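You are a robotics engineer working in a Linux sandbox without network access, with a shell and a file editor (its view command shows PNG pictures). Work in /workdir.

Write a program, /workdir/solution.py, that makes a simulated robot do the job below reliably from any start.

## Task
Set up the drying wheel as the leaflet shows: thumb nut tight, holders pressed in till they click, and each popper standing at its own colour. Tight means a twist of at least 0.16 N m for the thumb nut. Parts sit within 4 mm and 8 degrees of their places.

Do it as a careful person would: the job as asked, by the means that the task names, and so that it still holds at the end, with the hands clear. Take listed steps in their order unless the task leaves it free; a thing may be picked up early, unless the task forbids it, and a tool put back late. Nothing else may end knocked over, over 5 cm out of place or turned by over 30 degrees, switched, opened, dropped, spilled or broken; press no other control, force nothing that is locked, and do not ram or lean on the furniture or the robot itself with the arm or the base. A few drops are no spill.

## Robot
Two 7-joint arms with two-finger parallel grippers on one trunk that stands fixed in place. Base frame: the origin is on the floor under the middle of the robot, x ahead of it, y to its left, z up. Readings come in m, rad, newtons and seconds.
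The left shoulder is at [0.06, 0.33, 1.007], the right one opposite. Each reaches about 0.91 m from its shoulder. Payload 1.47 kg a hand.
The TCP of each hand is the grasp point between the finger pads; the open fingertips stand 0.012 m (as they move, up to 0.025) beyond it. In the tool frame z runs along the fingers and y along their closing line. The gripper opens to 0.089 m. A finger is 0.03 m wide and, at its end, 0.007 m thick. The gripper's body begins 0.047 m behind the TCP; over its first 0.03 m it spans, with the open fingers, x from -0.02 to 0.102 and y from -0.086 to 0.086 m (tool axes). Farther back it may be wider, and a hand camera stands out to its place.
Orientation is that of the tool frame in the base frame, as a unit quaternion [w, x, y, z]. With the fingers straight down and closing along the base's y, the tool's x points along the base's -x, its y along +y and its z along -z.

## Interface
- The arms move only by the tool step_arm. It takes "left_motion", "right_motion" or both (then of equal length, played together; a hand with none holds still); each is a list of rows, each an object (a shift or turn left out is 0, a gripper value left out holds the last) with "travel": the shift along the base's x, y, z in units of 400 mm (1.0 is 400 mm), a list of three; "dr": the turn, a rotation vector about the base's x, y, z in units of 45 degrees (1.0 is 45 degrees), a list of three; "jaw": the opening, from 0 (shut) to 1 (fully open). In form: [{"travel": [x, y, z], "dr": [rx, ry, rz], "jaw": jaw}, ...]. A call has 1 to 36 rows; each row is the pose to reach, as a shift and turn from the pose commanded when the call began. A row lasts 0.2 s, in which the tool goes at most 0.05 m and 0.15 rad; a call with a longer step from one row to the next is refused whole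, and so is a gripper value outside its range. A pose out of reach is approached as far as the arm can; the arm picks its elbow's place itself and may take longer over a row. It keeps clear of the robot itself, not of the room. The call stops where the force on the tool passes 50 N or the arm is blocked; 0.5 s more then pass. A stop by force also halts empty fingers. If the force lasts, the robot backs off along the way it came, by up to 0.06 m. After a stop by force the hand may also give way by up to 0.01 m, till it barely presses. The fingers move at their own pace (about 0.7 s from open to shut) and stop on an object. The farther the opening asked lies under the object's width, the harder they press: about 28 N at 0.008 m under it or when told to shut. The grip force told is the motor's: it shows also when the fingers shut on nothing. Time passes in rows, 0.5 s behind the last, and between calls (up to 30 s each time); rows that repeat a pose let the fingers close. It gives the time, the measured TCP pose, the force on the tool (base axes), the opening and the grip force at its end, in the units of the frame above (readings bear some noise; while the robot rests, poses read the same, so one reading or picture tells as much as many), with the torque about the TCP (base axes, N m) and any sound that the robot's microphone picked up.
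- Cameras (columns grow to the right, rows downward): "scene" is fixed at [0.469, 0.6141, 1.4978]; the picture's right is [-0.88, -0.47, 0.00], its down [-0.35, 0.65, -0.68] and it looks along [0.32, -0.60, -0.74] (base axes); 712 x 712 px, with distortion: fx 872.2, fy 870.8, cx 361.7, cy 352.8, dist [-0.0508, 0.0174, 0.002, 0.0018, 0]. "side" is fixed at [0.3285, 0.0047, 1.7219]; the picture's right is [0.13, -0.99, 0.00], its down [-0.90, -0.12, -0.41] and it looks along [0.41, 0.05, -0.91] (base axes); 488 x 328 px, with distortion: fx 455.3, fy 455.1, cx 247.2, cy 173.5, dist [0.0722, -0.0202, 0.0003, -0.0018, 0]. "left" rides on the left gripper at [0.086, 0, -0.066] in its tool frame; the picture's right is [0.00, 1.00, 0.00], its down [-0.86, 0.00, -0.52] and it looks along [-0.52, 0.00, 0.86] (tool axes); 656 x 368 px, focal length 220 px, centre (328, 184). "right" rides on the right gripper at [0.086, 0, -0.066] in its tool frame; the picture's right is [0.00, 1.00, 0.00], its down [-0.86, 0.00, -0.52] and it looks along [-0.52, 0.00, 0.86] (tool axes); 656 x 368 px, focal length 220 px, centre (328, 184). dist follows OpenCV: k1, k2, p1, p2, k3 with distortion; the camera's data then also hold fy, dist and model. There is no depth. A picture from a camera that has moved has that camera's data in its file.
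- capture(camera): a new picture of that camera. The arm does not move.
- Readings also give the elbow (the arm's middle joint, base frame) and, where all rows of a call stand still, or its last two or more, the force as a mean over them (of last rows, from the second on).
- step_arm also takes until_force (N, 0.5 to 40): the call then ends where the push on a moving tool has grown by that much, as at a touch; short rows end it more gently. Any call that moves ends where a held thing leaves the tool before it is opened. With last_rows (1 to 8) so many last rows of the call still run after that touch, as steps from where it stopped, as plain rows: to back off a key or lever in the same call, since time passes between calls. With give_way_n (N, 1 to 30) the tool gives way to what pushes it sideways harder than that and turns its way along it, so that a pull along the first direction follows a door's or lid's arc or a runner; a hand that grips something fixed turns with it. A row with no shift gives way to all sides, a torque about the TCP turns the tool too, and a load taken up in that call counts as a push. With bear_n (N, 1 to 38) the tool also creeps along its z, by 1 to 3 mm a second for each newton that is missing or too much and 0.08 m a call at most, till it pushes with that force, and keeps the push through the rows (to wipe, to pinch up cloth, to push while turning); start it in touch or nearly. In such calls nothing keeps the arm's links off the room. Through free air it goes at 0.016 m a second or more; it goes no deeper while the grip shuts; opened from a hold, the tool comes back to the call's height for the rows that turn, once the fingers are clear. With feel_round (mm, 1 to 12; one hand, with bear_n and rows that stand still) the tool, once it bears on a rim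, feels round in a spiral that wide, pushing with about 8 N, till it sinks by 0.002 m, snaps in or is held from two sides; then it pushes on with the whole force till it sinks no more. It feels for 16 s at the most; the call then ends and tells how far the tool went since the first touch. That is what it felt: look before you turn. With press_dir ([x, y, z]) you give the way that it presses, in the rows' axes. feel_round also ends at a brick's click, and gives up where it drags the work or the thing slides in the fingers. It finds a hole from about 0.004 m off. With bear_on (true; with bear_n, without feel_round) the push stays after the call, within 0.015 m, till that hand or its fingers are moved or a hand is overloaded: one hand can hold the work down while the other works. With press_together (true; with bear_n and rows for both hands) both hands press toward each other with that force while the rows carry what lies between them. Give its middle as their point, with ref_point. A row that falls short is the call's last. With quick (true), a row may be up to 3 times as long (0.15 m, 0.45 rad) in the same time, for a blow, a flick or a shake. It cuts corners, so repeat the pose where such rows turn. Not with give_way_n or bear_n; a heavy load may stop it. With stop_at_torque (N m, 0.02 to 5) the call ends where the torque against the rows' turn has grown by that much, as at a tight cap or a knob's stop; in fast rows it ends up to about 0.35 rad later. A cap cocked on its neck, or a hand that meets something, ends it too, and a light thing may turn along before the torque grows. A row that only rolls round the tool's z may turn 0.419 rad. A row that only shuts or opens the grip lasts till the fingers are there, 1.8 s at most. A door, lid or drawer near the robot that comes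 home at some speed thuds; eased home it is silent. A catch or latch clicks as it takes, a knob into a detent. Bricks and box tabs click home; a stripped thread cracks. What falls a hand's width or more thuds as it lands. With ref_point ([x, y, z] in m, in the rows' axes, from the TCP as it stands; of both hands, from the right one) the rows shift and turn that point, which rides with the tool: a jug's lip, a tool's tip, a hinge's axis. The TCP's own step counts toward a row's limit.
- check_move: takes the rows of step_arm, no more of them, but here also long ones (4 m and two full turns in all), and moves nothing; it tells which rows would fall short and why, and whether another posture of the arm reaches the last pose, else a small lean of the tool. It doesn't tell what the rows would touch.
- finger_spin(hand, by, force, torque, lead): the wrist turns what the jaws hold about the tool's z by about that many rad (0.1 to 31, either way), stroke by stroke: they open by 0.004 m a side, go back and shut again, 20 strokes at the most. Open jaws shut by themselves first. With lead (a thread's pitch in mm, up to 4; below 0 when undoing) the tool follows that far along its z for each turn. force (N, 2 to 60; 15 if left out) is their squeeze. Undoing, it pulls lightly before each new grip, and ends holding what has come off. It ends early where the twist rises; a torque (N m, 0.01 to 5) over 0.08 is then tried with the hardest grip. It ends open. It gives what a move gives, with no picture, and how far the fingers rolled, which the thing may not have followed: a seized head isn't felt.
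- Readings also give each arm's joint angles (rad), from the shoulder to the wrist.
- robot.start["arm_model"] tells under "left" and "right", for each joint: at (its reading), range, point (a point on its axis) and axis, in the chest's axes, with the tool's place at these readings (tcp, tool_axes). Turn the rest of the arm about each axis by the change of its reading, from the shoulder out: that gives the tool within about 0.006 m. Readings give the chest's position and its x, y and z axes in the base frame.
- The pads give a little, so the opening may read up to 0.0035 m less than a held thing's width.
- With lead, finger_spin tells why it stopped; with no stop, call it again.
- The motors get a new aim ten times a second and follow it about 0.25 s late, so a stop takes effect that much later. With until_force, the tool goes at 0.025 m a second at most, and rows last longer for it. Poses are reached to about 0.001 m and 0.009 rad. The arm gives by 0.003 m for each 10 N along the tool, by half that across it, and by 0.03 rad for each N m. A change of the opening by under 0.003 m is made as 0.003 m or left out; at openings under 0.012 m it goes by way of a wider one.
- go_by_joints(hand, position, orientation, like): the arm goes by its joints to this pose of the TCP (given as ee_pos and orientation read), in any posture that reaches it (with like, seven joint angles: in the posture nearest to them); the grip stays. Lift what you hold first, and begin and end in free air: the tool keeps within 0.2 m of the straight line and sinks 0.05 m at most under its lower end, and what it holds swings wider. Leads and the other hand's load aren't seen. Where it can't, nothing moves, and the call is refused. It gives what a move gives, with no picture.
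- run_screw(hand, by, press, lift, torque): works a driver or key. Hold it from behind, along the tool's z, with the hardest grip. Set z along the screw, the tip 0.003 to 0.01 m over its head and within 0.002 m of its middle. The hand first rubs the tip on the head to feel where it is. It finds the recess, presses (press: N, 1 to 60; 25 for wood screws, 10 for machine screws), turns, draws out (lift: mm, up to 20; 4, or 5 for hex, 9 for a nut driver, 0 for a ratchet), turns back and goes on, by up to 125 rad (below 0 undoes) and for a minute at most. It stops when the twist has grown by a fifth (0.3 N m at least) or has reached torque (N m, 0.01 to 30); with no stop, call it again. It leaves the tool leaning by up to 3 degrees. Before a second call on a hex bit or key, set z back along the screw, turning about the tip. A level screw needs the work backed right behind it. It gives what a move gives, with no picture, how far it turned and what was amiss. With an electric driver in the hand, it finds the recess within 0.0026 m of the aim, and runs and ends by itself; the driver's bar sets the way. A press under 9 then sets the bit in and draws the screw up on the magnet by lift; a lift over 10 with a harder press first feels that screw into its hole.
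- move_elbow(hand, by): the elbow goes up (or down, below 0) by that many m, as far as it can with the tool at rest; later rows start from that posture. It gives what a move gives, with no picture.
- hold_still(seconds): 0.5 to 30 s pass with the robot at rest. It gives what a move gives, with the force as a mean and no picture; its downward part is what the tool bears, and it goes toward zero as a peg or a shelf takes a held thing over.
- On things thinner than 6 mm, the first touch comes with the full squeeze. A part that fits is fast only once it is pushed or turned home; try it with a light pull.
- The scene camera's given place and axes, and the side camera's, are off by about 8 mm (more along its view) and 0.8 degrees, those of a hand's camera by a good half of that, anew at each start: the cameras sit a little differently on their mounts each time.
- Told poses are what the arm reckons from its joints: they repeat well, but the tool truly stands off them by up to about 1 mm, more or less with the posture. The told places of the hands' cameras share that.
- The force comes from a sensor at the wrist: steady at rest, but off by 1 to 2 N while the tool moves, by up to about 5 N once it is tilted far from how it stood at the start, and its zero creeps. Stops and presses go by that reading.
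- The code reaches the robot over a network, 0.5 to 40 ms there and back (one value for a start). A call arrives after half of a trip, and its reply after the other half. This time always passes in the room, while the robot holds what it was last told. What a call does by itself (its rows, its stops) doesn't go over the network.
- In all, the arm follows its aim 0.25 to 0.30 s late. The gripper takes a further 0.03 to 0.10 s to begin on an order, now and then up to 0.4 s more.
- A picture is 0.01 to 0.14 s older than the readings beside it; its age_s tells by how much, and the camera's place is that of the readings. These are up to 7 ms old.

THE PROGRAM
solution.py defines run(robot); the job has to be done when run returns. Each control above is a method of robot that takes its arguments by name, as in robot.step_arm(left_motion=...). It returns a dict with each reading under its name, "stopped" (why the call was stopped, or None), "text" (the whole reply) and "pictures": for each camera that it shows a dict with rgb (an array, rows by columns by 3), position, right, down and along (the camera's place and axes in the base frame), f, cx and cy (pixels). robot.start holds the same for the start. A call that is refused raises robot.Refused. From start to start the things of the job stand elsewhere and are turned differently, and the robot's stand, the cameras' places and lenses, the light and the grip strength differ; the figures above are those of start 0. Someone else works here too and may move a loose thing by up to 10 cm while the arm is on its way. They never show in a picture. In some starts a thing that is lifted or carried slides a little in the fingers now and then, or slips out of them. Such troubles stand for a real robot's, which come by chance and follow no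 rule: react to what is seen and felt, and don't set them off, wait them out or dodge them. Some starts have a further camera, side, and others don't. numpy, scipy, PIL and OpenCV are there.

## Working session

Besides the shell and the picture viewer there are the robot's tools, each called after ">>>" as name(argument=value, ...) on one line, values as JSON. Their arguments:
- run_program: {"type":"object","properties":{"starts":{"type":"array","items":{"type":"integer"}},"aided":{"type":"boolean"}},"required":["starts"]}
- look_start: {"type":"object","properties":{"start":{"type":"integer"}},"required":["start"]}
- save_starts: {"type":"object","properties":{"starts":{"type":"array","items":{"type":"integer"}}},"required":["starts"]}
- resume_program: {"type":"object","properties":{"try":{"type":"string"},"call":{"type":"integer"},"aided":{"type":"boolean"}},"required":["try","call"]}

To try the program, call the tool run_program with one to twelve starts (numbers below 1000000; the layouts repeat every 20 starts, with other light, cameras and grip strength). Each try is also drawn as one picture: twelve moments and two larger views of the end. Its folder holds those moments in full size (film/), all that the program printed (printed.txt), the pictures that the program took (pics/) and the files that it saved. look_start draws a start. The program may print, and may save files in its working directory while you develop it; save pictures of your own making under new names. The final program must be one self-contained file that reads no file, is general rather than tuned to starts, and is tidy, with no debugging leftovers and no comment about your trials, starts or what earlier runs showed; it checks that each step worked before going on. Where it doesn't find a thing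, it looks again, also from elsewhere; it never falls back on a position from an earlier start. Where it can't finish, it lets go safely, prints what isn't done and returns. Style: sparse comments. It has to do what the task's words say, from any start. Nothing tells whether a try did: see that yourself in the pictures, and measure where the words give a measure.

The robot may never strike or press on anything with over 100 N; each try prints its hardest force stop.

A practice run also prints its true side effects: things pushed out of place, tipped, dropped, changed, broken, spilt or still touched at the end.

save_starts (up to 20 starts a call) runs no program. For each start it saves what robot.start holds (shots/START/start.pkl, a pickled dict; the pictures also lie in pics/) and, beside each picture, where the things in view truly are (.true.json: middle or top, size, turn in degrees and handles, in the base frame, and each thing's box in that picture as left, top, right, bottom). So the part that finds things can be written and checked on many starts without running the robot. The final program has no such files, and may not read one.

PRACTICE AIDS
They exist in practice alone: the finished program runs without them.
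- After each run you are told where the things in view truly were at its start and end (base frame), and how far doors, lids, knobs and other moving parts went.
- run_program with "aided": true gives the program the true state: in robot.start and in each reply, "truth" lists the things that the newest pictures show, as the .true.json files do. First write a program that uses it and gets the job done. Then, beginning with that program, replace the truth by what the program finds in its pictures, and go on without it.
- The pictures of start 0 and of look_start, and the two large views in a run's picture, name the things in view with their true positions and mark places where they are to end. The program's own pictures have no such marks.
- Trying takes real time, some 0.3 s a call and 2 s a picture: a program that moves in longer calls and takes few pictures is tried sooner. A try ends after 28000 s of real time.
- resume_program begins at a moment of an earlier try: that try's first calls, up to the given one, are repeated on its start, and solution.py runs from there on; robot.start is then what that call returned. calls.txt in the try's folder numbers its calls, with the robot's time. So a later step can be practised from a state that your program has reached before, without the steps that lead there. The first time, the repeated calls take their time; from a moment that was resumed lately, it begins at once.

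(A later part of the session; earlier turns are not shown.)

```bash
cd /workdir; cp solution.py /tmp/dev_solution_038.py; cp -r dev /tmp/dev_backup_5; for s in 28 29; do echo "## $s"; grep -B4 -A22 "slipped" runs/038_start$s/log.txt | grep -v "follow wheel" | cut -c1-220 | head -60; done; echo "## 31"; grep -B8 -A8 "50 N\|passed" runs/038_start31/log.txt | cut -c1-260
```

```text
## 28
PLAN holder [585.8, 214.2, 781.8] -> [675.6, 88.9, 841.1] cost 0.05 left [0.0, -12.4, -51.4]
  #240 follow holder True met 0.88 [585.3, 214.5, 781.9] d [-0.5, 0.3, 0.0] yaw 0.0 tilt 0.0
  #243 follow holder True met 0.83 [584.7, 214.6, 781.9] d [-0.6, 0.1, 0.0] yaw 0.0 tilt 0.0
  #246 l 484.3 {} [0.5849, 0.215, 0.9] F [-0.4, 0.5, 0.3] M [-0.11, -0.02, -0.01] gap 0.0 stopped in row 4 (left hand): the held thing left the tool; the commanded pose is now the measured one 
!!! Trouble: the holder slipped out of the fingers call 246
SAVED trouble246 call 246
=== seat_holder 4 call 246
LOCATE holder call 246
  spot 5.4 [493.6, 244.2, 750.7] tilt 90 head 38
  located [493.6, 244.2, 750.7] tilt 90 head 38 call 256
REGRIP holder [493.6, 244.2, 750.7] tilt 90 head 38 | cost 2.5 left [38.4, -20.4, 0.0] gap 36.0 mid [0.2, 0.0, 22.2] -> [610.6, -161.0, 764.4] tilt 0 head 0 [-41.7, 70.0, 0.0]
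  #259 follow holder True met 0.86 [505.2, 254.6, 749.5] d [-0.1, 1.1, -1.1] yaw -49.7 tilt 90.0
  #267 l 517.4 {} [0.5588, 0.0222, 0.8995] F [-1.6, 2.2, 0.2] M [-0.31, -0.16, -0.19] gap 0.0 stopped in row 13 (left hand): the held thing left the tool; the commanded pose is now the measured one ['heard: thud']
!!! Trouble: the holder slipped out of the fingers call 267
SAVED trouble267 call 267
=== seat_holder 4 call 267
LOCATE holder call 267
  spot 3.0 [537.4, -38.7, 759.9] tilt 82 head -89
  spot 3.0 [605.1, 56.4, 757.8] tilt 94 head -178
  spot 3.0 [605.1, 56.4, 757.8] tilt 94 head -178
  spot 3.0 [537.4, -38.7, 759.9] tilt 82 head -89
  spot 3.0 [537.4, -38.7, 759.9] tilt 82 head -89
  spot 3.9 [605.2, 56.1, 758.6] tilt 92 head -178
  located [605.2, 56.1, 758.6] tilt 92 head -178 call 289
REGRIP holder [605.2, 56.1, 758.6] tilt 92 head -178 | cost 6.2 left [-178.5, -32.2, 0.0] gap 36.0 mid [-3.5, 0.0, 27.1] -> [610.6, -161.0, 764.4] tilt 0 head 69 [-41.7, 60.0, -0.0]
  #293 follow holder True met 0.53 [591.8, 56.3, 759.0] d [1.5, 0.6, 1.0] yaw -2.9 tilt 92.3
  #304 load holder met 0.73 d(tool) [2.8, 0.6, 0.6] rot [-0.2, -4.0, 0.1] gap 0.0175 None
  #306 load holder met 0.94 d(tool) [-0.1, 0.0, 0.7] rot [-0.1, 6.4, -0.1] gap 0.0175 None
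  #309 l 630.6 {'until_force': 3} [0.5939, -0.145, 0.7787] F [-0.8, 1.5, 1.3] M [-0.13, 0.01, -0.12] gap 0.0175 TOUCH 13 
  lower -> -1.5
PLAN holder [610.6, -161.0, 779.4] -> [675.6, 88.9, 841.1] cost 0.95 left [12.0, -41.7, -31.4]
  #315 follow holder True met 0.71 [612.0, -161.9, 779.3] d [1.4, -0.9, -0.2] yaw -41.7 tilt 0.0
  #319 follow holder True met 0.85 [611.7, -161.3, 779.0] d [-0.3, 0.6, -0.3] yaw -41.7 tilt 0.0
  #325 load holder met 0.74 d(tool) [-0.6, 0.4, 0.6] rot [-0.0, 0.1, -0.0] gap 0.0175 None
  #328 l 657.7 {'until_force': 3} [0.6741, 0.0913, 0.8574] F [-0.4, 0.8, 0.7] M [-0.19, -0.1, -0.04] gap 0.0175 TOUCH 8 
## 29
PLAN popper [742.1, 213.8, 853.0] -> [676.2, -39.8, 925.8] cost 0.96 left [20.0, 40.3, -31.0]
  #418 follow popper True met 0.83 [740.3, 215.3, 852.7] d [-1.8, 1.5, -0.2] yaw 0.0 tilt 0.0
  #422 follow popper True met 0.76 [740.1, 215.4, 852.6] d [-0.2, 0.1, -0.1] yaw 0.0 tilt 0.0
  #426 l 740.6 {} [0.7158, 0.1442, 1.036] F [-0.2, -0.3, 0.2] M [0.04, -0.04, 0.04] gap 0.0 stopped in row 3 (left hand): the held thing left the tool; the commanded pose is now the measured one ['heard: thud']
!!! Trouble: the popper slipped out of the fingers call 426
SAVED trouble426 call 426
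=== stand_popper 1 call 426
LOCATE popper call 426
  spot 9.7 [697.8, 170.0, 759.0] tilt 86 head -108
  located [697.8, 170.0, 759.0] tilt 86 head -108 call 441
REGRIP popper [697.8, 170.0, 759.0] tilt 86 head -108 | cost 4.2 left [-108.4, 23.7, 0.0] gap 39.4 mid [-52.2, 0.0, -0.4] -> [611.9, -160.7, 759.9] tilt 90 head -42 [-41.6, 20.0, 0.0]
  #444 follow popper True met 0.80 [681.9, 122.1, 763.1] d [-0.2, -0.6, 0.9] yaw -85.7 tilt 85.9
  #456 load popper met 0.83 d(tool) [-1.1, 0.3, -0.2] rot [-0.5, -0.7, 1.3] gap 0.0213 None
  #459 l 799.8 {'until_force': 3} [0.6493, -0.1938, 0.7785] F [-0.4, -0.1, 0.7] M [0.02, -0.05, 0.04] gap 0.0213 TOUCH 12 
  lower -> 1.0
REGRIP popper [611.9, -160.7, 759.9] tilt 90 head -42 | cost 2.0 right [-41.6, -20.0, 0.0] gap 40.0 mid [-28.2, 0.0, 30.4] -> [619.0, 57.2, 876.0] tilt 0 head 17 [34.7, 70.0, 0.0]
  #466 follow popper True met 0.84 [649.7, -190.4, 760.8] d [0.4, 3.6, 0.9] yaw -39.0 tilt 86.6
  #477 load popper met 0.85 d(tool) [1.6, -0.3, -0.9] rot [0.2, -0.1, 0.2] gap 0.0215 None
  #477 follow holder True met 0.88 [620.4, 56.0, 841.1] d [0.2, -0.0, 0.0] yaw 0.9 tilt 0.0
  #479 r 845.2 {'until_force': 3} [0.6051, 0.0457, 0.9233] F [0.3, 0.4, -0.6] M [0.01, -0.02, -0.04] gap 0.0215 TOUCH 11 
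  lower -> 12.2
  #483 r 852.6 {'until_force': 2.5} [0.6043, 0.0467, 0.9107] F [0.3, 0.4, 0.8] M [0.01, -0.07, -0.08] gap 0.0215 TOUCH 19 
  lower -> -0.4
PLAN popper [619.4, 57.6, 925.7] -> [676.2, -39.8, 925.8] cost 0.16 right [4.0, 34.7, 25.2]
  #489 follow popper True met 0.66 [621.3, 56.6, 925.5] d [2.0, -1.1, -0.2] yaw 34.7 tilt 0.3
  #492 follow popper True met 0.62 [621.2, 56.7, 925.6] d [-0.1, 0.1, 0.1] yaw 34.7 tilt 0.3
## 31
  #323 follow holder True met 0.55 [655.7, 270.7, 782.0] d [-1.1, 1.0, 0.2] yaw 0.0 tilt 0.0
  #327 follow holder True met 0.66 [655.4, 271.0, 782.5] d [-0.2, 0.3, 0.5] yaw 0.0 tilt 0.0
  #333 load holder met 0.76 d(tool) [0.3, 0.1, -0.5] rot [-0.2, 0.8, 0.0] gap 0.0179 None
  #333 follow wheel True met 1.00 [676.3, 24.4, 820.1] d [-0.3, -0.1, 0.9] yaw 179.2 tilt 0.2
  #336 l 621.7 {'until_force': 3} [0.62, 0.0581, 0.8535] F [0.6, 0.3, 1.5] M [-0.04, 0.06, 0.01] gap 0.0179 TOUCH 8 
  lower -> 5.7
  #347 follow wheel True met 1.00 [676.7, 23.8, 820.5] d [0.4, -0.6, 0.4] yaw 179.2 tilt 0.2
  #350 l 638.7 {'until_force': 3} [0.6296, 0.053, 0.8721] F [0.2, 0.2, 0.9] M [-0.05, -0.01, 0.02] gap 0.0047 TOUCH 9 
  #358 l 647.8 {} [0.629, 0.0536, 0.8676] F [-2.5, 1.2, 4.4] M [0.03, 0.06, 0.02] gap 0.0035 stopped in row 3 (left hand): the force on the tool passed its limit at 50 N (the readings are from after the stop); the commanded pose is now the measured one ['heard
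  #359 l 649.0 {} [0.6293, 0.0534, 0.8671] F [-0.7, 0.6, 7.1] M [0.09, 0.1, 0.03] gap 0.0035  ['stops so far: 1, the hardest at 50 N']
  #360 l 650.1 {} [0.6293, 0.0533, 0.8669] F [-0.8, 1.0, 10.3] M [0.09, 0.14, 0.03] gap 0.0035  ['stops so far: 1, the hardest at 50 N']
  #361 l 651.3 {} [0.6295, 0.0532, 0.8666] F [-3.1, 2.1, 15.4] M [0.15, 0.23, 0.01] gap 0.0035  ['stops so far: 1, the hardest at 50 N']
  #362 l 652.4 {} [0.6293, 0.0532, 0.8664] F [-3.2, 2.1, 18.9] M [0.06, 0.3, 0.0] gap 0.0035  ['stops so far: 1, the hardest at 50 N']
  #363 l 653.6 {} [0.6294, 0.0534, 0.8663] F [-1.2, 1.4, 21.3] M [0.09, 0.26, 0.01] gap 0.0035  ['stops so far: 1, the hardest at 50 N']
  #364 l 654.8 {} [0.6294, 0.0536, 0.8661] F [-3.0, 1.6, 25.3] M [0.09, 0.34, 0.0] gap 0.0035  ['stops so far: 1, the hardest at 50 N']
  #365 l 656.9 {} [0.6293, 0.0531, 0.8677] F [-0.6, 0.1, 3.0] M [0.05, 0.02, 0.03] gap 0.0031  ['stops so far: 1, the hardest at 50 N']
  #366 l 658.6 {} [0.6297, 0.0535, 0.8889] F [0.3, 0.3, 0.3] M [-0.02, 0.04, 0.0] gap 0.0051  ['stops so far: 1, the hardest at 50 N']
  #367 l 659.6 {} [0.6292, 0.0523, 0.8885] F [0.2, 0.2, 0.0] M [-0.01, 0.01, 0.02] gap 0.0051  ['stops so far: 1, the hardest at 50 N']
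SAVED seat_holder5 call 367
=== seat_holder 0 call 367
PLAN holder [587.1, 269.4, 782.5] -> [620.0, -7.8, 842.6] cost 0.47 left [0.0, -46.6, -11.1]
  #368 l 660.8 {} [0.6299, 0.0527, 0.9025] F [-0.1, 0.0, 0.1] M [0.02, -0.02, 0.03] gap 0.0051  ['stops so far: 1, the hardest at 50 N']
  #369 l 662.7 {} [0.5867, 0.2689, 0.9027] F [0.2, 0.2, 0.0] M [0.0, 0.02, 0.02] gap 0.0359  ['stops so far: 1, the hardest at 50 N']
  #370 l 666.9 {'until_force': 10} [0.5872, 0.2697, 0.82] F [0.3, 0.2, 0.4] M [-0.02, 0.02, 0.02] gap 0.0359  ['stops so far: 1, the hardest at 50 N']
  #371 follow holder True met 0.56 [585.7, 270.0, 782.6] d [-1.4, 0.6, 0.1] yaw 0.0 tilt 0.0
  #372 l 668.1 {} [0.5858, 0.2698, 0.8189] F [0.0, 0.2, 0.4] M [0.0, -0.02, 0.02] gap 0.0359  ['stops so far: 1, the hardest at 50 N']
  #373 l 669.1 {} [0.5863, 0.2702, 0.8204] F [0.0, 0.1, 0.4] M [0.0, -0.01, 0.02] gap 0.0359  ['stops so far: 1, the hardest at 50 N']
  #374 l 671.4 {'until_force': 6} [0.5856, 0.2699, 0.7892] F [0.1, 0.3, 0.5] M [-0.03, 0.0, 0.03] gap 0.0359  ['stops so far: 1, the hardest at 50 N']
  #375 follow holder True met 0.72 [585.5, 270.3, 782.6] d [-0.2, 0.3, -0.0] yaw 0.0 tilt 0.0
  #376 l 672.8 {} [0.5856, 0.2699, 0.7893] F [0.1, 0.2, 0.3] M [-0.04, 0.02, 0.02] gap 0.0179  ['stops so far: 1, the hardest at 50 N']
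  #377 l 674.2 {} [0.5852, 0.2699, 0.8136] F [0.2, 0.1, 0.2] M [0.01, 0.02, 0.02] gap 0.0179  ['stops so far: 1, the hardest at 50 N']
  #378 l 675.5 {} [0.5846, 0.2697, 0.9034] F [0.3, 0.4, 0.3] M [-0.04, 0.02, 0.03] gap 0.0179  ['stops so far: 1, the hardest at 50 N']
  #379 l 677.7 {} [0.6204, -0.008, 0.9016] F [0.1, 0.2, 0.1] M [-0.01, 0.0, 0.03] gap 0.0179  ['stops so far: 1, the hardest at 50 N']
  #380 l 680.0 {'until_force': 10} [0.621, -0.0073, 0.8625] F [0.0, 0.5, 0.0] M [-0.05, -0.01, 0.01] gap 0.0179  ['stops so far: 1, the hardest at 50 N']
  #381 load holder met 0.82 d(tool) [0.2, 0.2, -0.4] rot [-0.0, -0.5, -0.0] gap 0.0179 None
  #381 follow wheel True met 0.98 [677.1, 24.1, 819.9] d [0.5, 0.3, -0.6] yaw 178.4 tilt 0.1
  #382 l 681.5 {} [0.6199, -0.0074, 0.8616] F [0.3, 0.0, -0.4] M [0.03, 0.02, 0.03] gap 0.0179  ['stops so far: 1, the hardest at 50 N']
  #383 l 682.4 {} [0.6201, -0.0064, 0.8617] F [0.2, 0.2, -0.1] M [0.0, 0.01, 0.03] gap 0.0179  ['stops so far: 1, the hardest at 50 N']
  #384 l 684.4 {'until_force': 3} [0.6199, -0.0069, 0.8539] F [-0.9, -0.6, 1.5] M [-0.09, 0.0, 0.01] gap 0.0179 TOUCH 7 ['stops so far: 1, the hardest at 50 N']
  lower -> 5.6
  #385 l 685.5 {} [0.6196, -0.0066, 0.8531] F [-1.6, -0.9, 4.4] M [-0.07, 0.06, 0.01] gap 0.0179  ['stops so far: 1, the hardest at 50 N']
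  #386 l 686.6 {} [0.6202, -0.007, 0.8521] F [-3.7, 0.4, 7.8] M [-0.01, 0.12, 0.04] gap 0.0179  ['stops so far: 1, the hardest at 50 N']
  #387 l 687.8 {} [0.6202, -0.0071, 0.8517] F [-2.9, -0.1, 11.0] M [0.02, 0.1, 0.03] gap 0.0179  ['stops so far: 1, the hardest at 50 N']
  #388 l 689.0 {} [0.6201, -0.0073, 0.8506] F [-2.9, 0.4, 13.9] M [0.01, 0.11, 0.04] gap 0.0179  ['stops so far: 1, the hardest at 50 N']
  #389 l 690.1 {} [0.6203, -0.0075, 0.8495] F [-0.7, -1.0, 15.5] M [-0.08, 0.02, 0.02] gap 0.0179  ['stops so far: 1, the hardest at 50 N']
  #390 l 691.2 {} [0.6203, -0.0078, 0.8464] F [-1.1, -0.7, 15.8] M [-0.04, 0.03, 0.02] gap 0.0179  ['heard: snap', 'stops so far: 1, the hardest at 50 N']
  #391 l 693.0 {} [0.62, -0.0072, 0.8473] F [-0.3, 0.2, 0.5] M [-0.03, 0.01, 0.02] gap 0.0179  ['stops so far: 1, the hardest at 50 N']
  #392 l 694.1 {} [0.6213, -0.0072, 0.848] F [0.1, 0.0, 0.6] M [0.02, -0.01, 0.02] gap 0.0359  ['stops so far: 1, the hardest at 50 N']
  #393 l 695.2 {} [0.6205, -0.0067, 0.878] F [0.1, 0.5, 0.4] M [-0.05, 0.0, 0.03] gap 0.0359  ['stops so far: 1, the hardest at 50 N']
  #394 follow wheel True met 1.00 [677.4, 24.3, 819.8] d [0.3, 0.2, -0.2] yaw 179.6 tilt 0.1
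  #395 l 696.7 {} [0.6311, -0.0097, 0.8797] F [0.1, 0.0, 0.3] M [0.03, -0.01, 0.02] gap 0.0059  ['stops so far: 1, the hardest at 50 N']
  #396 l 697.6 {} [0.6298, -0.0098, 0.8799] F [0.2, 0.2, -0.1] M [-0.01, 0.01, 0.01] gap 0.0059  ['stops so far: 1, the hardest at 50 N']
  #397 l 700.2 {'until_force': 3} [0.6306, -0.0101, 0.8679] F [0.1, 0.6, 1.1] M [-0.04, -0.02, 0.01] gap 0.0055 TOUCH 11 ['stops so far: 1, the hardest at 50 N']
  #398 l 701.4 {} [0.6305, -0.0102, 0.8675] F [0.4, 0.6, 4.9] M [-0.01, 0.07, 0.02] gap 0.0055  ['stops so far: 1, the hardest at 50 N']
  #399 l 702.6 {} [0.6309, -0.0108, 0.8673] F [-0.9, 1.5, 8.7] M [-0.02, 0.08, 0.04] gap 0.0055  ['stops so far: 1, the hardest at 50 N']
  #400 l 703.7 {} [0.6305, -0.011, 0.867] F [0.3, 0.5, 11.1] M [-0.03, 0.08, 0.02] gap 0.0055  ['stops so far: 1, the hardest at 50 N']
  #401 l 704.9 {} [0.6305, -0.011, 0.8669] F [-0.8, 0.7, 15.0] M [-0.05, 0.17, 0.03] gap 0.0055  ['stops so far: 1, the hardest at 50 N']
  #402 l 706.0 {} [0.6304, -0.0109, 0.8667] F [-0.5, 0.5, 17.8] M [0.02, 0.17, 0.04] gap 0.0055  ['stops so far: 1, the hardest at 50 N']
  #403 l 707.2 {} [0.6303, -0.0108, 0.8665] F [-1.1, 0.3, 21.8] M [0.03, 0.21, 0.05] gap 0.0055  ['stops so far: 1, the hardest at 50 N']
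  #404 l 709.3 {} [0.6303, -0.0102, 0.8683] F [0.2, 0.7, 1.2] M [0.0, 0.04, 0.03] gap 0.0055  ['stops so far: 1, the hardest at 50 N']
  #405 l 711.1 {} [0.6301, -0.0104, 0.8891] F [0.1, 0.1, 0.1] M [0.02, 0.0, 0.02] gap 0.0059  ['stops so far: 1, the hardest at 50 N']
  #406 l 712.0 {} [0.6308, -0.0085, 0.8887] F [0.3, 0.0, 0.3] M [0.03, 0.04, 0.02] gap 0.0059  ['stops so far: 1, the hardest at 50 N']
SAVED seat_holder0 call 406
=== stand_popper 3 call 406
PLAN popper [742.1, 159.6, 852.1] -> [734.0, 56.4, 926.8] cost 0.65 left [12.0, -64.0, -22.1]
  #407 l 713.0 {} [0.6303, -0.0098, 0.9028] F [0.1, 0.3, 0.0] M [0.01, 0.0, 0.01] gap 0.0059  ['stops so far: 1, the hardest at 50 N']
  #408 l 716.0 {} [0.7415, 0.1617, 0.9022] F [-0.1, 0.2, 0.0] M [-0.02, -0.02, 0.04] gap 0.0402  ['stops so far: 1, the hardest at 50 N']
  #409 l 717.3 {'until_force': 10} [0.7407, 0.1619, 0.8918] F [0.2, 0.3, 0.0] M [-0.02, 0.02, 0.03] gap 0.0402  ['stops so far: 1, the hardest at 50 N']
  #410 follow popper True met 0.73 [740.7, 160.3, 851.9] d [-1.4, 0.7, -0.2] yaw 0.0 tilt 0.0
  #411 l 718.5 {} [0.7398, 0.163, 0.8922] F [0.4, 0.4, -0.2] M [-0.05, 0.05, 0.01] gap 0.0402  ['stops so far: 1, the hardest at 50 N']
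  #412 l 719.5 {} [0.7398, 0.163, 0.8909] F [0.1, 0.6, 0.7] M [-0.05, 0.02, 0.02] gap 0.0402  ['stops so far: 1, the hardest at 50 N']
  #413 l 722.4 {'until_force': 6} [0.739, 0.1624, 0.8456] F [0.2, 0.2, 0.4] M [0.01, 0.04, 0.02] gap 0.0402  ['stops so far: 1, the hardest at 50 N']
  #414 follow popper True met 0.64 [740.9, 160.8, 852.4] d [0.2, 0.6, 0.5] yaw 0.0 tilt 0.0
  #415 l 724.6 {} [0.739, 0.1624, 0.8457] F [0.3, 0.2, 0.3] M [-0.01, 0.04, 0.02] gap 0.0215  ['stops so far: 1, the hardest at 50 N']
  #416 l 726.0 {} [0.7389, 0.1626, 0.8703] F [0.1, 0.3, -0.1] M [-0.02, 0.0, 0.03] gap 0.0215  ['stops so far: 1, the hardest at 50 N']
  #417 l 727.1 {} [0.739, 0.1624, 0.9503] F [-0.1, 0.4, 0.6] M [-0.01, -0.03, 0.03] gap 0.0215  ['stops so far: 1, the hardest at 50 N']
  #418 l 729.1 {} [0.7209, 0.062, 0.9501] F [0.4, -0.2, -0.2] M [0.05, 0.05, 0.05] gap 0.0215  ['stops so far: 1, the hardest at 50 N']
  #419 l 730.2 {'until_force': 10} [0.7208, 0.0616, 0.9448] F [-0.1, 0.2, 0.1] M [0.0, -0.03, 0.02] gap 0.0215  ['stops so far: 1, the hardest at 50 N']
  #420 load popper met 0.87 d(tool) [-0.5, 0.3, 0.2] rot [0.6, 0.2, 0.1] gap 0.0215 None
  #420 follow wheel True met 0.99 [676.5, 24.6, 819.8] d [-0.9, 0.3, 0.0] yaw 179.6 tilt 0.1
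  #420 follow holder True met 0.62 [733.5, 56.7, 841.7] d [0.4, 0.0, -0.0] yaw 0.9 tilt 0.1
  #421 l 731.6 {} [0.7319, 0.0583, 0.9454] F [-0.2, 0.3, 0.2] M [-0.01, -0.03, 0.02] gap 0.0215  ['stops so far: 1, the hardest at 50 N']
< truncated lines 148-232 >
...force': 2.5} [0.674, 0.0924, 0.9212] F [-0.1, 0.1, 1.6] M [0.03, -0.02, 0.03] gap 0.0215 TOUCH 19 ['stops so far: 1, the hardest at 50 N']
  lower -> -2.1
  #487 l 830.4 {} [0.674, 0.0924, 0.9212] F [-0.2, 0.2, 0.4] M [0.03, -0.01, 0.03] gap 0.0398  ['stops so far: 1, the hardest at 50 N']
  #488 l 831.5 {} [0.6733, 0.0917, 0.9674] F [-0.2, 0.4, 0.3] M [0.0, -0.02, 0.01] gap 0.0398  ['stops so far: 1, the hardest at 50 N']
  #489 follow wheel True met 0.97 [676.8, 24.1, 820.1] d [0.3, -0.3, 0.0] yaw 178.5 tilt 0.2
  #489 lean 4 [0.1, -6.2]
SAVED stand_popper4 call 489
=== stand_popper 1 call 489
PLAN popper [742.3, 214.6, 852.4] -> [675.1, -41.0, 926.9] cost 0.98 left [20.0, 40.4, -31.1]
  #490 l 832.6 {} [0.674, 0.0925, 0.9721] F [0.1, 0.2, 0.4] M [0.04, 0.02, 0.02] gap 0.0398  ['stops so far: 1, the hardest at 50 N']
  #491 l 835.1 {} [0.739, 0.2114, 0.9726] F [0.1, 0.0, 0.2] M [0.04, 0.0, 0.03] gap 0.0398  ['stops so far: 1, the hardest at 50 N']
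  #492 l 839.1 {'until_force': 10} [0.7395, 0.2117, 0.8922] F [-0.3, 0.3, 0.1] M [0.01, -0.06, 0.02] gap 0.0398  ['stops so far: 1, the hardest at 50 N']
  #493 follow popper True met 0.76 [741.0, 214.2, 852.1] d [-1.4, -0.5, -0.3] yaw 0.0 tilt 0.0
  #494 l 840.3 {} [0.7379, 0.2122, 0.8935] F [0.3, 0.3, 0.4] M [-0.02, 0.03, 0.02] gap 0.0398  ['stops so far: 1, the hardest at 50 N']
  #495 l 841.2 {} [0.7377, 0.2113, 0.8925] F [0.2, 0.1, 0.5] M [0.01, 0.02, 0.03] gap 0.0398  ['stops so far: 1, the hardest at 50 N']
  #496 l 844.2 {'until_force': 6} [0.7375, 0.2114, 0.8468] F [-0.2, 0.3, 0.3] M [0.0, -0.05, 0.01] gap 0.0398  ['stops so far: 1, the hardest at 50 N']
  #497 follow popper True met 0.72 [740.6, 213.7, 852.2] d [-0.4, -0.4, 0.1] yaw 0.0 tilt 0.0
  #498 l 845.4 {} [0.7375, 0.2113, 0.8469] F [0.1, 0.0, 0.4] M [0.04, -0.02, 0.02] gap 0.0218  ['stops so far: 1, the hardest at 50 N']
  #499 l 846.8 {} [0.7369, 0.2115, 0.8716] F [-0.1, 0.0, 0.1] M [0.03, -0.03, 0.0] gap 0.0218  ['stops so far: 1, the hardest at 50 N']
  #500 l 848.5 {} [0.7377, 0.2117, 1.0379] F [-0.2, 0.5, 0.6] M [-0.05, -0.05, -0.01] gap 0.0218  ['stops so far: 1, the hardest at 50 N']
  #501 l 851.1 {} [0.6619, -0.0327, 1.0366] F [-0.2, 0.5, 0.0] M [-0.02, -0.03, 0.0] gap 0.0218  ['stops so far: 1, the hardest at 50 N']
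  #502 l 855.4 {'until_force': 10} [0.6611, -0.0333, 0.9464] F [0.0, 0.5, 0.4] M [-0.03, 0.01, 0.0] gap 0.0218  ['stops so far: 1, the hardest at 50 N']
  #503 load popper met 0.84 d(tool) [0.1, 0.4, 0.8] rot [0.3, 0.3, 0.1] gap 0.0218 None
  #503 follow wheel True met 0.94 [677.1, 24.6, 819.9] d [0.2, 0.5, -0.2] yaw 178.6 tilt 0.1
  #503 follow holder True met 0.61 [675.8, -40.7, 841.7] d [0.3, -0.3, -0.0] yaw -0.1 tilt 0.1
  #504 l 856.9 {} [0.6724, -0.0381, 0.9478] F [0.1, 0.1, 0.0] M [0.03, -0.01, 0.01] gap 0.0218  ['stops so far: 1, the hardest at 50 N']
  #505 l 857.8 {} [0.6722, -0.0378, 0.9466] F [0.2, 0.2, 0.2] M [0.02, 0.03, 0.0] gap 0.0218  ['stops so far: 1, the hardest at 50 N']
  #506 l 860.7 {'until_force': 3} [0.6718, -0.0381, 0.9331] F [-0.5, 0.3, 0.9] M [0.08, 0.0, 0.04] gap 0.0218 TOUCH 12 ['stops so far: 1, the hardest at 50 N']
  lower -> 10.9
  #507 l 861.7 {} [0.6721, -0.0382, 0.9351] F [-0.2, 0.4, 0.2] M [-0.01, -0.02, 0.01] gap 0.0218  ['stops so far: 1, the hardest at 50 N']
  #508 l 862.8 {} [0.6721, -0.0382, 0.9351] F [0.0, 0.2, 0.3] M [0.02, 0.01, 0.01] gap 0.0218  ['stops so far: 1, the hardest at 50 N']
  #509 l 863.8 {} [0.6717, -0.038, 0.9351] F [0.0, -0.1, 0.0] M [0.06, -0.01, 0.03] gap 0.0218  ['stops so far: 1, the hardest at 50 N']
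  #510 l 868.1 {'until_force': 2.5} [0.6719, -0.0386, 0.9197] F [0.0, -0.1, 1.4] M [0.06, -0.04, 0.03] gap 0.0218 TOUCH 19 ['stops so far: 1, the hardest at 50 N']
  lower -> -2.5
  #511 l 869.2 {} [0.6719, -0.0386, 0.9196] F [0.1, 0.2, 0.5] M [0.03, 0.01, 0.02] gap 0.0398  ['stops so far: 1, the hardest at 50 N']
  #512 l 870.4 {} [0.6716, -0.0388, 0.9659] F [0.1, -0.1, 0.7] M [0.06, 0.02, 0.02] gap 0.0398  ['stops so far: 1, the hardest at 50 N']
  #513 follow wheel True met 0.90 [677.2, 24.8, 819.9] d [0.1, 0.2, -0.0] yaw 179.1 tilt 0.2
  #513 lean 1 [-0.5, -0.4]
SAVED stand_popper1 call 513
=== stand_popper 5 call 513
PLAN popper [812.7, 214.7, 852.4] -> [621.3, 58.2, 926.7] cost 1.11 left [28.0, -8.7, -25.9]
  #514 l 871.4 {} [0.6715, -0.0386, 0.9719] F [-0.1, 0.4, 0.4] M [-0.01, -0.01, 0.0] gap 0.0398  ['stops so far: 1, the hardest at 50 N']
  #515 l 873.9 {} [0.8076, 0.2157, 0.9721] F [0.1, -0.3, 0.6] M [0.09, 0.03, 0.04] gap 0.0398  ['stops so far: 1, the hardest at 50 N']
  #516 l 877.9 {'until_force': 10} [0.8077, 0.2159, 0.8926] F [-0.3, 0.1, 0.5] M [0.04, -0.02, 0.01] gap 0.0398  ['stops so far: 1, the hardest at 50 N']
  #517 follow popper True met 0.73 [810.5, 214.6, 852.4] d [-2.2, -0.1, -0.0] yaw 0.0 tilt 0.0
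  #518 l 879.1 {} [0.8054, 0.2151, 0.8939] F [-0.2, -0.1, 0.2] M [0.07, -0.03, 0.03] gap 0.0398  ['stops so far: 1, the hardest at 50 N']
  #519 l 880.0 {} [0.8047, 0.2152, 0.8939] F [-0.1, 0.0, 0.3] M [0.06, -0.01, 0.02] gap 0.0398  ['stops so far: 1, the hardest at 50 N']
  #520 l 883.0 {'until_force': 6} [0.805, 0.2157, 0.847] F [0.2, 0.2, 0.1] M [0.02, 0.0, 0.0] gap 0.0398  ['stops so far: 1, the hardest at 50 N']
  #521 follow popper True met 0.58 [810.6, 214.6, 852.4] d [0.1, 0.0, -0.0] yaw 0.0 tilt 0.0
  #522 l 884.4 {} [0.805, 0.2157, 0.847] F [0.0, 0.2, 0.2] M [0.02, -0.02, 0.0] gap 0.0218  ['stops so far: 1, the hardest at 50 N']
  #523 l 885.8 {} [0.8055, 0.2158, 0.8724] F [0.0, 0.3, -0.6] M [0.01, -0.03, 0.0] gap 0.0218  ['stops so far: 1, the hardest at 50 N']
  #524 l 887.5 {} [0.8049, 0.2151, 1.0371] F [-0.3, -0.1, 0.5] M [0.08, -0.02, 0.03] gap 0.0218  ['stops so far: 1, the hardest at 50 N']
  #525 l 889.7 {} [0.6058, 0.0661, 1.036] F [-0.3, -0.1, 0.1] M [0.07, -0.05, 0.04] gap 0.0218  ['stops so far: 1, the hardest at 50 N']
  #526 l 894.0 {'until_force': 10} [0.6054, 0.0654, 0.9464] F [0.0, 0.5, 0.0] M [0.0, 0.0, 0.0] gap 0.0218  ['stops so far: 1, the hardest at 50 N']
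  #527 load popper met 0.83 d(tool) [0.1, 0.4, 0.2] rot [0.2, 0.6, 0.1] gap 0.0218 None
  #527 follow wheel True met 0.97 [676.7, 24.1, 820.4] d [-0.5, -0.7, 0.5] yaw 179.1 tilt 0.2
  #527 follow holder True met 0.55 [620.9, 57.2, 842.1] d [0.1, -0.3, -0.0] yaw -0.1 tilt 0.2
  #528 l 895.4 {} [0.6157, 0.0607, 0.9466] F [0.0, -0.1, 0.3] M [0.08, 0.02, 0.02] gap 0.0218  ['stops so far: 1, the hardest at 50 N']
  #529 l 896.3 {} [0.6152, 0.0597, 0.9477] F [0.1, 0.3, -0.1] M [0.01, 0.0, -0.01] gap 0.0218  ['stops so far: 1, the hardest at 50 N']
  #530 l 900.9 {'until_force': 3} [0.6162, 0.0602, 0.9202] F [0.4, -0.2, 1.6] M [0.05, -0.02, 0.01] gap 0.0218 TOUCH 20 ['stops so far: 1, the hardest at 50 N']
  lower -> -1.7
  #531 l 902.3 {} [0.616, 0.0604, 0.9198] F [0.1, 0.2, 0.4] M [0.03, 0.01, 0.0] gap 0.0398  ['stops so far: 1, the hardest at 50 N']
  #532 l 903.4 {} [0.616, 0.0605, 0.9657] F [-0.3, 0.2, 0.3] M [0.03, -0.04, 0.02] gap 0.0398  ['stops so far: 1, the hardest at 50 N']
  #533 follow wheel True met 0.97 [676.9, 24.1, 820.7] d [0.3, -0.0, 0.3] yaw 179.1 tilt 0.2
  #533 lean 5 [0.8, -0.9]
SAVED stand_popper5 call 533
=== stand_popper 0 call 533
PLAN popper [742.4, 269.7, 852.6] -> [620.1, -7.5, 927.5] cost 0.52 left [12.0, -5.1, -51.1]
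  #534 l 904.5 {} [0.6159, 0.0606, 0.9728] F [0.1, 0.1, 0.5] M [0.05, 0.03, 0.0] gap 0.0398  ['stops so far: 1, the hardest at 50 N']
  #535 l 906.8 {} [0.7401, 0.2701, 0.9726] F [0.2, 0.3, 0.6] M [0.0, 0.04, -0.01] gap 0.0398  ['stops so far: 1, the hardest at 50 N']
  #536 l 910.9 {'until_force': 10} [0.7399, 0.2693, 0.8919] F [0.1, 0.6, 0.4] M [-0.04, 0.0, -0.01] gap 0.0398  ['stops so far: 1, the hardest at 50 N']
  #537 follow popper True met 0.53 [740.9, 269.9, 852.9] d [-1.5, 0.2, 0.3] yaw 0.0 tilt 0.0
  #538 l 912.2 {} [0.7377, 0.2697, 0.8931] F [0.0, 0.1, 0.4] M [0.02, -0.01, 0.0] gap 0.0398  ['stops so far: 1, the hardest at 50 N']
  #539 l 913.1 {} [0.7381, 0.2706, 0.8919] F [-0.2, 0.3, 0.6] M [-0.01, -0.03, -0.01] gap 0.0398  ['stops so far: 1, the hardest at 50 N']
  #540 l 916.1 {'until_force': 6} [0.7384, 0.2699, 0.8468] F [0.2, -0.2, 0.3] M [0.06, 0.01, 0.02] gap 0.0398  ['stops so far: 1, the hardest at 50 N']
  #541 follow popper True met 0.67 [740.9, 269.6, 853.3] d [0.1, -0.3, 0.4] yaw 0.0 tilt 0.0
  #542 l 917.3 {} [0.7385, 0.2699, 0.8471] F [0.4, 0.0, 0.6] M [0.03, 0.04, 0.01] gap 0.0218  ['stops so far: 1, the hardest at 50 N']
  #543 l 918.6 {} [0.7383, 0.2701, 0.8716] F [0.1, 0.0, -0.1] M [0.03, 0.0, 0.01] gap 0.0218  ['stops so far: 1, the hardest at 50 N']
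  #544 l 920.5 {} [0.7385, 0.2705, 1.0373] F [0.3, 0.1, 0.2] M [0.02, 0.04, -0.01] gap 0.0218  ['stops so far: 1, the hardest at 50 N']
  #545 l 922.9 {} [0.6105, 0.0032, 1.036] F [-0.4, 0.0, 0.4] M [0.03, -0.05, 0.02] gap 0.0218  ['stops so far: 1, the hardest at 50 N']
  #546 l 927.2 {'until_force': 10} [0.6116, 0.0037, 0.9461] F [0.2, -0.3, 0.0] M [0.07, 0.01, 0.01] gap 0.0218  ['stops so far: 1, the hardest at 50 N']
  #547 load popper met 0.77 d(tool) [0.2, 0.5, -0.3] rot [0.1, -0.4, 0.0] gap 0.0218 None
  #547 follow wheel True met 0.97 [676.8, 24.0, 820.8] d [-0.1, -0.1, 0.1] yaw 179.2 tilt 0.1
  #547 follow holder True met 0.74 [620.2, -7.8, 842.9] d [0.1, -0.1, -0.0] yaw -0.3 tilt 0.1
  #548 l 928.6 {} [0.6189, -0.0055, 0.9462] F [0.5, 0.3, 0.1] M [-0.02, 0.09, -0.02] gap 0.0218  ['stops so far: 1, the hardest at 50 N']
  #549 l 931.6 {'until_force': 3} [0.6186, -0.0058, 0.9317] F [-0.4, 0.4, -0.1] M [0.01, -0.05, 0.01] gap 0.0218 TOUCH 12 ['stops so far: 1, the hardest at 50 N']
  lower -> 10.3
  #550 l 932.5 {} [0.6187, -0.0058, 0.9343] F [-0.3, 0.3, 0.3] M [-0.01, -0.04, 0.02] gap 0.0218  ['stops so far: 1, the hardest at 50 N']
  #551 l 933.7 {} [0.6186, -0.0057, 0.9341] F [0.0, 0.0, 0.3] M [0.02, 0.0, 0.01] gap 0.0218  ['stops so far: 1, the hardest at 50 N']
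  #552 l 938.0 {'until_force': 2.5} [0.6191, -0.0056, 0.92] F [0.3, 0.1, 1.8] M [0.02, 0.02, 0.0] gap 0.0218 TOUCH 19 ['stops so far: 1, the hardest at 50 N']
  lower -> -1.4
  #553 l 939.3 {} [0.6189, -0.0055, 0.9198] F [0.4, -0.1, 0.5] M [0.04, 0.06, 0.01] gap 0.0398  ['stops so far: 1, the hardest at 50 N']
  #554 l 940.5 {} [0.6189, -0.0059, 0.9649] F [0.1, 0.2, 0.0] M [0.0, 0.01, 0.0] gap 0.0398  ['stops so far: 1, the hardest at 50 N']
  #555 follow wheel True met 0.96 [677.1, 24.4, 820.3] d [0.2, 0.4, -0.5] yaw -179.3 tilt 0.3
  #555 lean 0 [-0.1, -0.5]
SAVED stand_popper0 call 555
=== inspect call 555
  #556 l 941.5 {} [0.6189, -0.0057, 0.9727] F [0.1, 0.0, 0.2] M [0.02, 0.01, 0.01] gap 0.0398  ['stops so far: 1, the hardest at 50 N']
  #557 l 943.6 {} [0.6389, 0.0331, 0.972] F [0.0, 0.5, 0.2] M [0.0, 0.0, -0.02] gap 0.0889  ['stops so far: 1, the hardest at 50 N']
  #558 follow wheel True met 0.97 [676.6, 24.7, 820.4] d [-0.5, 0.3, 0.1] yaw -179.4 tilt 0.2
  #558 lean 3 [-0.3, -0.8]
  #558 lean 2 [-0.3, 7.3]
  #558 lean 4 [-4.6, -5.4]
  #558 lean 1 [0.2, 1.3]
  #558 lean 5 [1.1, -1.0]
  #558 lean 0 [0.7, 0.2]
  #559 l 945.5 {} [0.7296, -0.0082, 0.9734] F [-0.2, 0.4, 0.4] M [-0.01, -0.03, 0.01] gap 0.0484  ['stops so far: 1, the hardest at 50 N']
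  #560 l 946.6 {} [0.7297, -0.0086, 0.9382] F [-0.2, 0.3, 0.7] M [0.01, -0.02, 0.0] gap 0.0484  ['stops so far: 1, the hardest at 50 N']
  #561 l 947.6 {} [0.7294, -0.0084, 0.9379] F [0.1, 0.0, 0.1] M [0.05, -0.02, 0.02] gap 0.0484  ['stops so far: 1, the hardest at 50 N']
  #562 l 948.7 {} [0.7294, -0.0084, 0.9379] F [-0.1, 0.0, 0.2] M [0.05, -0.03, 0.02] gap 0.0363  ['stops so far: 1, the hardest at 50 N']
  #563 l 949.7 {} [0.7294, -0.0084, 0.9379] F [0.0, 0.0, 0.3] M [0.04, -0.01, 0.02] gap 0.0324  ['stops so far: 1, the hardest at 50 N']
  #564 l 950.6 {} [0.7294, -0.0084, 0.9379] F [0.0, 0.1, 0.2] M [0.04, -0.01, 0.02] gap 0.0285  ['stops so far: 1, the hardest at 50 N']
  #565 l 951.6 {} [0.7294, -0.0084, 0.9379] F [0.0, 0.3, 0.4] M [0.01, -0.01, 0.01] gap 0.0246  ['stops so far: 1, the hardest at 50 N']
  #566 r 953.6 {'seconds': 1.5} [0.5382, -0.4773, 1.0356] F [-0.1, 0.2, 0.1] M [-0.03, -0.03, 0.0] gap 0.0605  ['stops so far: 1, the hardest at 50 N']
  #567 l 955.0 {} [0.7294, -0.0084, 0.9379] F [0.1, 0.1, 0.3] M [0.03, 0.0, 0.02] gap 0.0484  ['stops so far: 1, the hardest at 50 N']
  #568 l 956.1 {} [0.7291, -0.0081, 0.973] F [0.7, 0.5, -0.2] M [-0.02, 0.08, 0.01] gap 0.0484  ['stops so far: 1, the hardest at 50 N']
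  #569 l 958.4 {} [0.6768, 0.0909, 0.9733] F [0.0, -0.1, 0.3] M [0.03, -0.02, 0.02] gap 0.0484  ['stops so far: 1, the hardest at 50 N']
  #570 l 959.4 {'until_force': 10} [0.6768, 0.0895, 0.9686] F [0.3, 0.1, 0.3] M [0.01, 0.03, 0.01] gap 0.0484  ['stops so far: 1, the hardest at 50 N']
  #571 l 960.5 {} [0.6757, 0.0903, 0.9347] F [0.0, 0.0, 0.4] M [0.02, -0.02, 0.02] gap 0.0484  ['stops so far: 1, the hardest at 50 N']
  #572 l 961.5 {} [0.6768, 0.09, 0.9335] F [0.2, 0.1, 0.5] M [0.02, 0.01, 0.02] gap 0.0484  ['stops so far: 1, the hardest at 50 N']
  #573 l 962.6 {} [0.6767, 0.09, 0.9335] F [0.1, -0.2, 0.7] M [0.05, 0.0, 0.01] gap 0.0363  ['stops so far: 1, the hardest at 50 N']
  #574 l 963.6 {} [0.6767, 0.09, 0.9335] F [0.0, -0.2, 0.7] M [0.06, -0.01, 0.01] gap 0.0324  ['stops so far: 1, the hardest at 50 N']
  #575 l 964.5 {} [0.6767, 0.09, 0.9335] F [0.2, 0.1, 0.6] M [0.01, 0.02, 0.02] gap 0.0285  ['stops so far: 1, the hardest at 50 N']
  #576 l 965.5 {} [0.6767, 0.09, 0.9335] F [0.2, -0.1, 0.4] M [0.03, 0.02, 0.01] gap 0.0246  ['stops so far: 1, the hardest at 50 N']
  #577 r 967.5 {'seconds': 1.5} [0.5382, -0.4773, 1.0356] F [-0.2, 0.0, -0.2] M [0.0, -0.03, 0.0] gap 0.0605  ['stops so far: 1, the hardest at 50 N']
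  #578 l 968.8 {} [0.6768, 0.0909, 0.9336] F [0.0, 0.1, 0.7] M [0.02, -0.01, 0.01] gap 0.0484  ['stops so far: 1, the hardest at 50 N']
  #579 l 969.9 {} [0.6759, 0.0893, 0.9695] F [-0.1, 0.1, 0.2] M [0.01, -0.04, 0.02] gap 0.0484  ['stops so far: 1, the hardest at 50 N']
  #580 l 970.9 {} [0.676, 0.0895, 0.9727] F [0.2, -0.1, 0.2] M [0.04, 0.0, 0.01] gap 0.0484  ['stops so far: 1, the hardest at 50 N']
  #581 l 973.2 {} [0.6388, 0.034, 0.9728] F [-0.1, 0.0, 0.3] M [0.06, 0.0, 0.04] gap 0.0885  ['stops so far: 1, the hardest at 50 N']
  #582 follow wheel True met 0.98 [676.7, 24.3, 820.7] d [0.1, -0.5, 0.2] yaw -179.2 tilt 0.2
  #582 lean 3 [-0.3, -0.6]
  #582 lean 2 [-0.9, 0.2]
  #582 lean 4 [-0.2, -0.8]
  #582 lean 1 [-0.8, 0.8]
  #582 lean 5 [1.1, -1.1]
  #582 lean 0 [0.5, 0.2]
SAVED inspect call 582
Done.
  #583 l 976.7 {} [0.5379, 0.4777, 1.0365] F [0.0, -0.2, 0.7] M [0.05, -0.01, 0.02] gap 0.0885  ['stops so far: 1, the hardest at 50 N']
  #584 r 978.0 {} [0.4234, -0.4419, 1.0357] F [-0.2, -0.2, -0.4] M [0.04, -0.04, 0.0] gap 0.0605  ['stops so far: 1, the hardest at 50 N']
  #585 l 979.4 {} [0.4231, 0.4422, 1.0366] F [0.2, -0.1, 0.2] M [0.04, 0.01, 0.02] gap 0.0885  ['stops so far: 1, the hardest at 50 N']
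```

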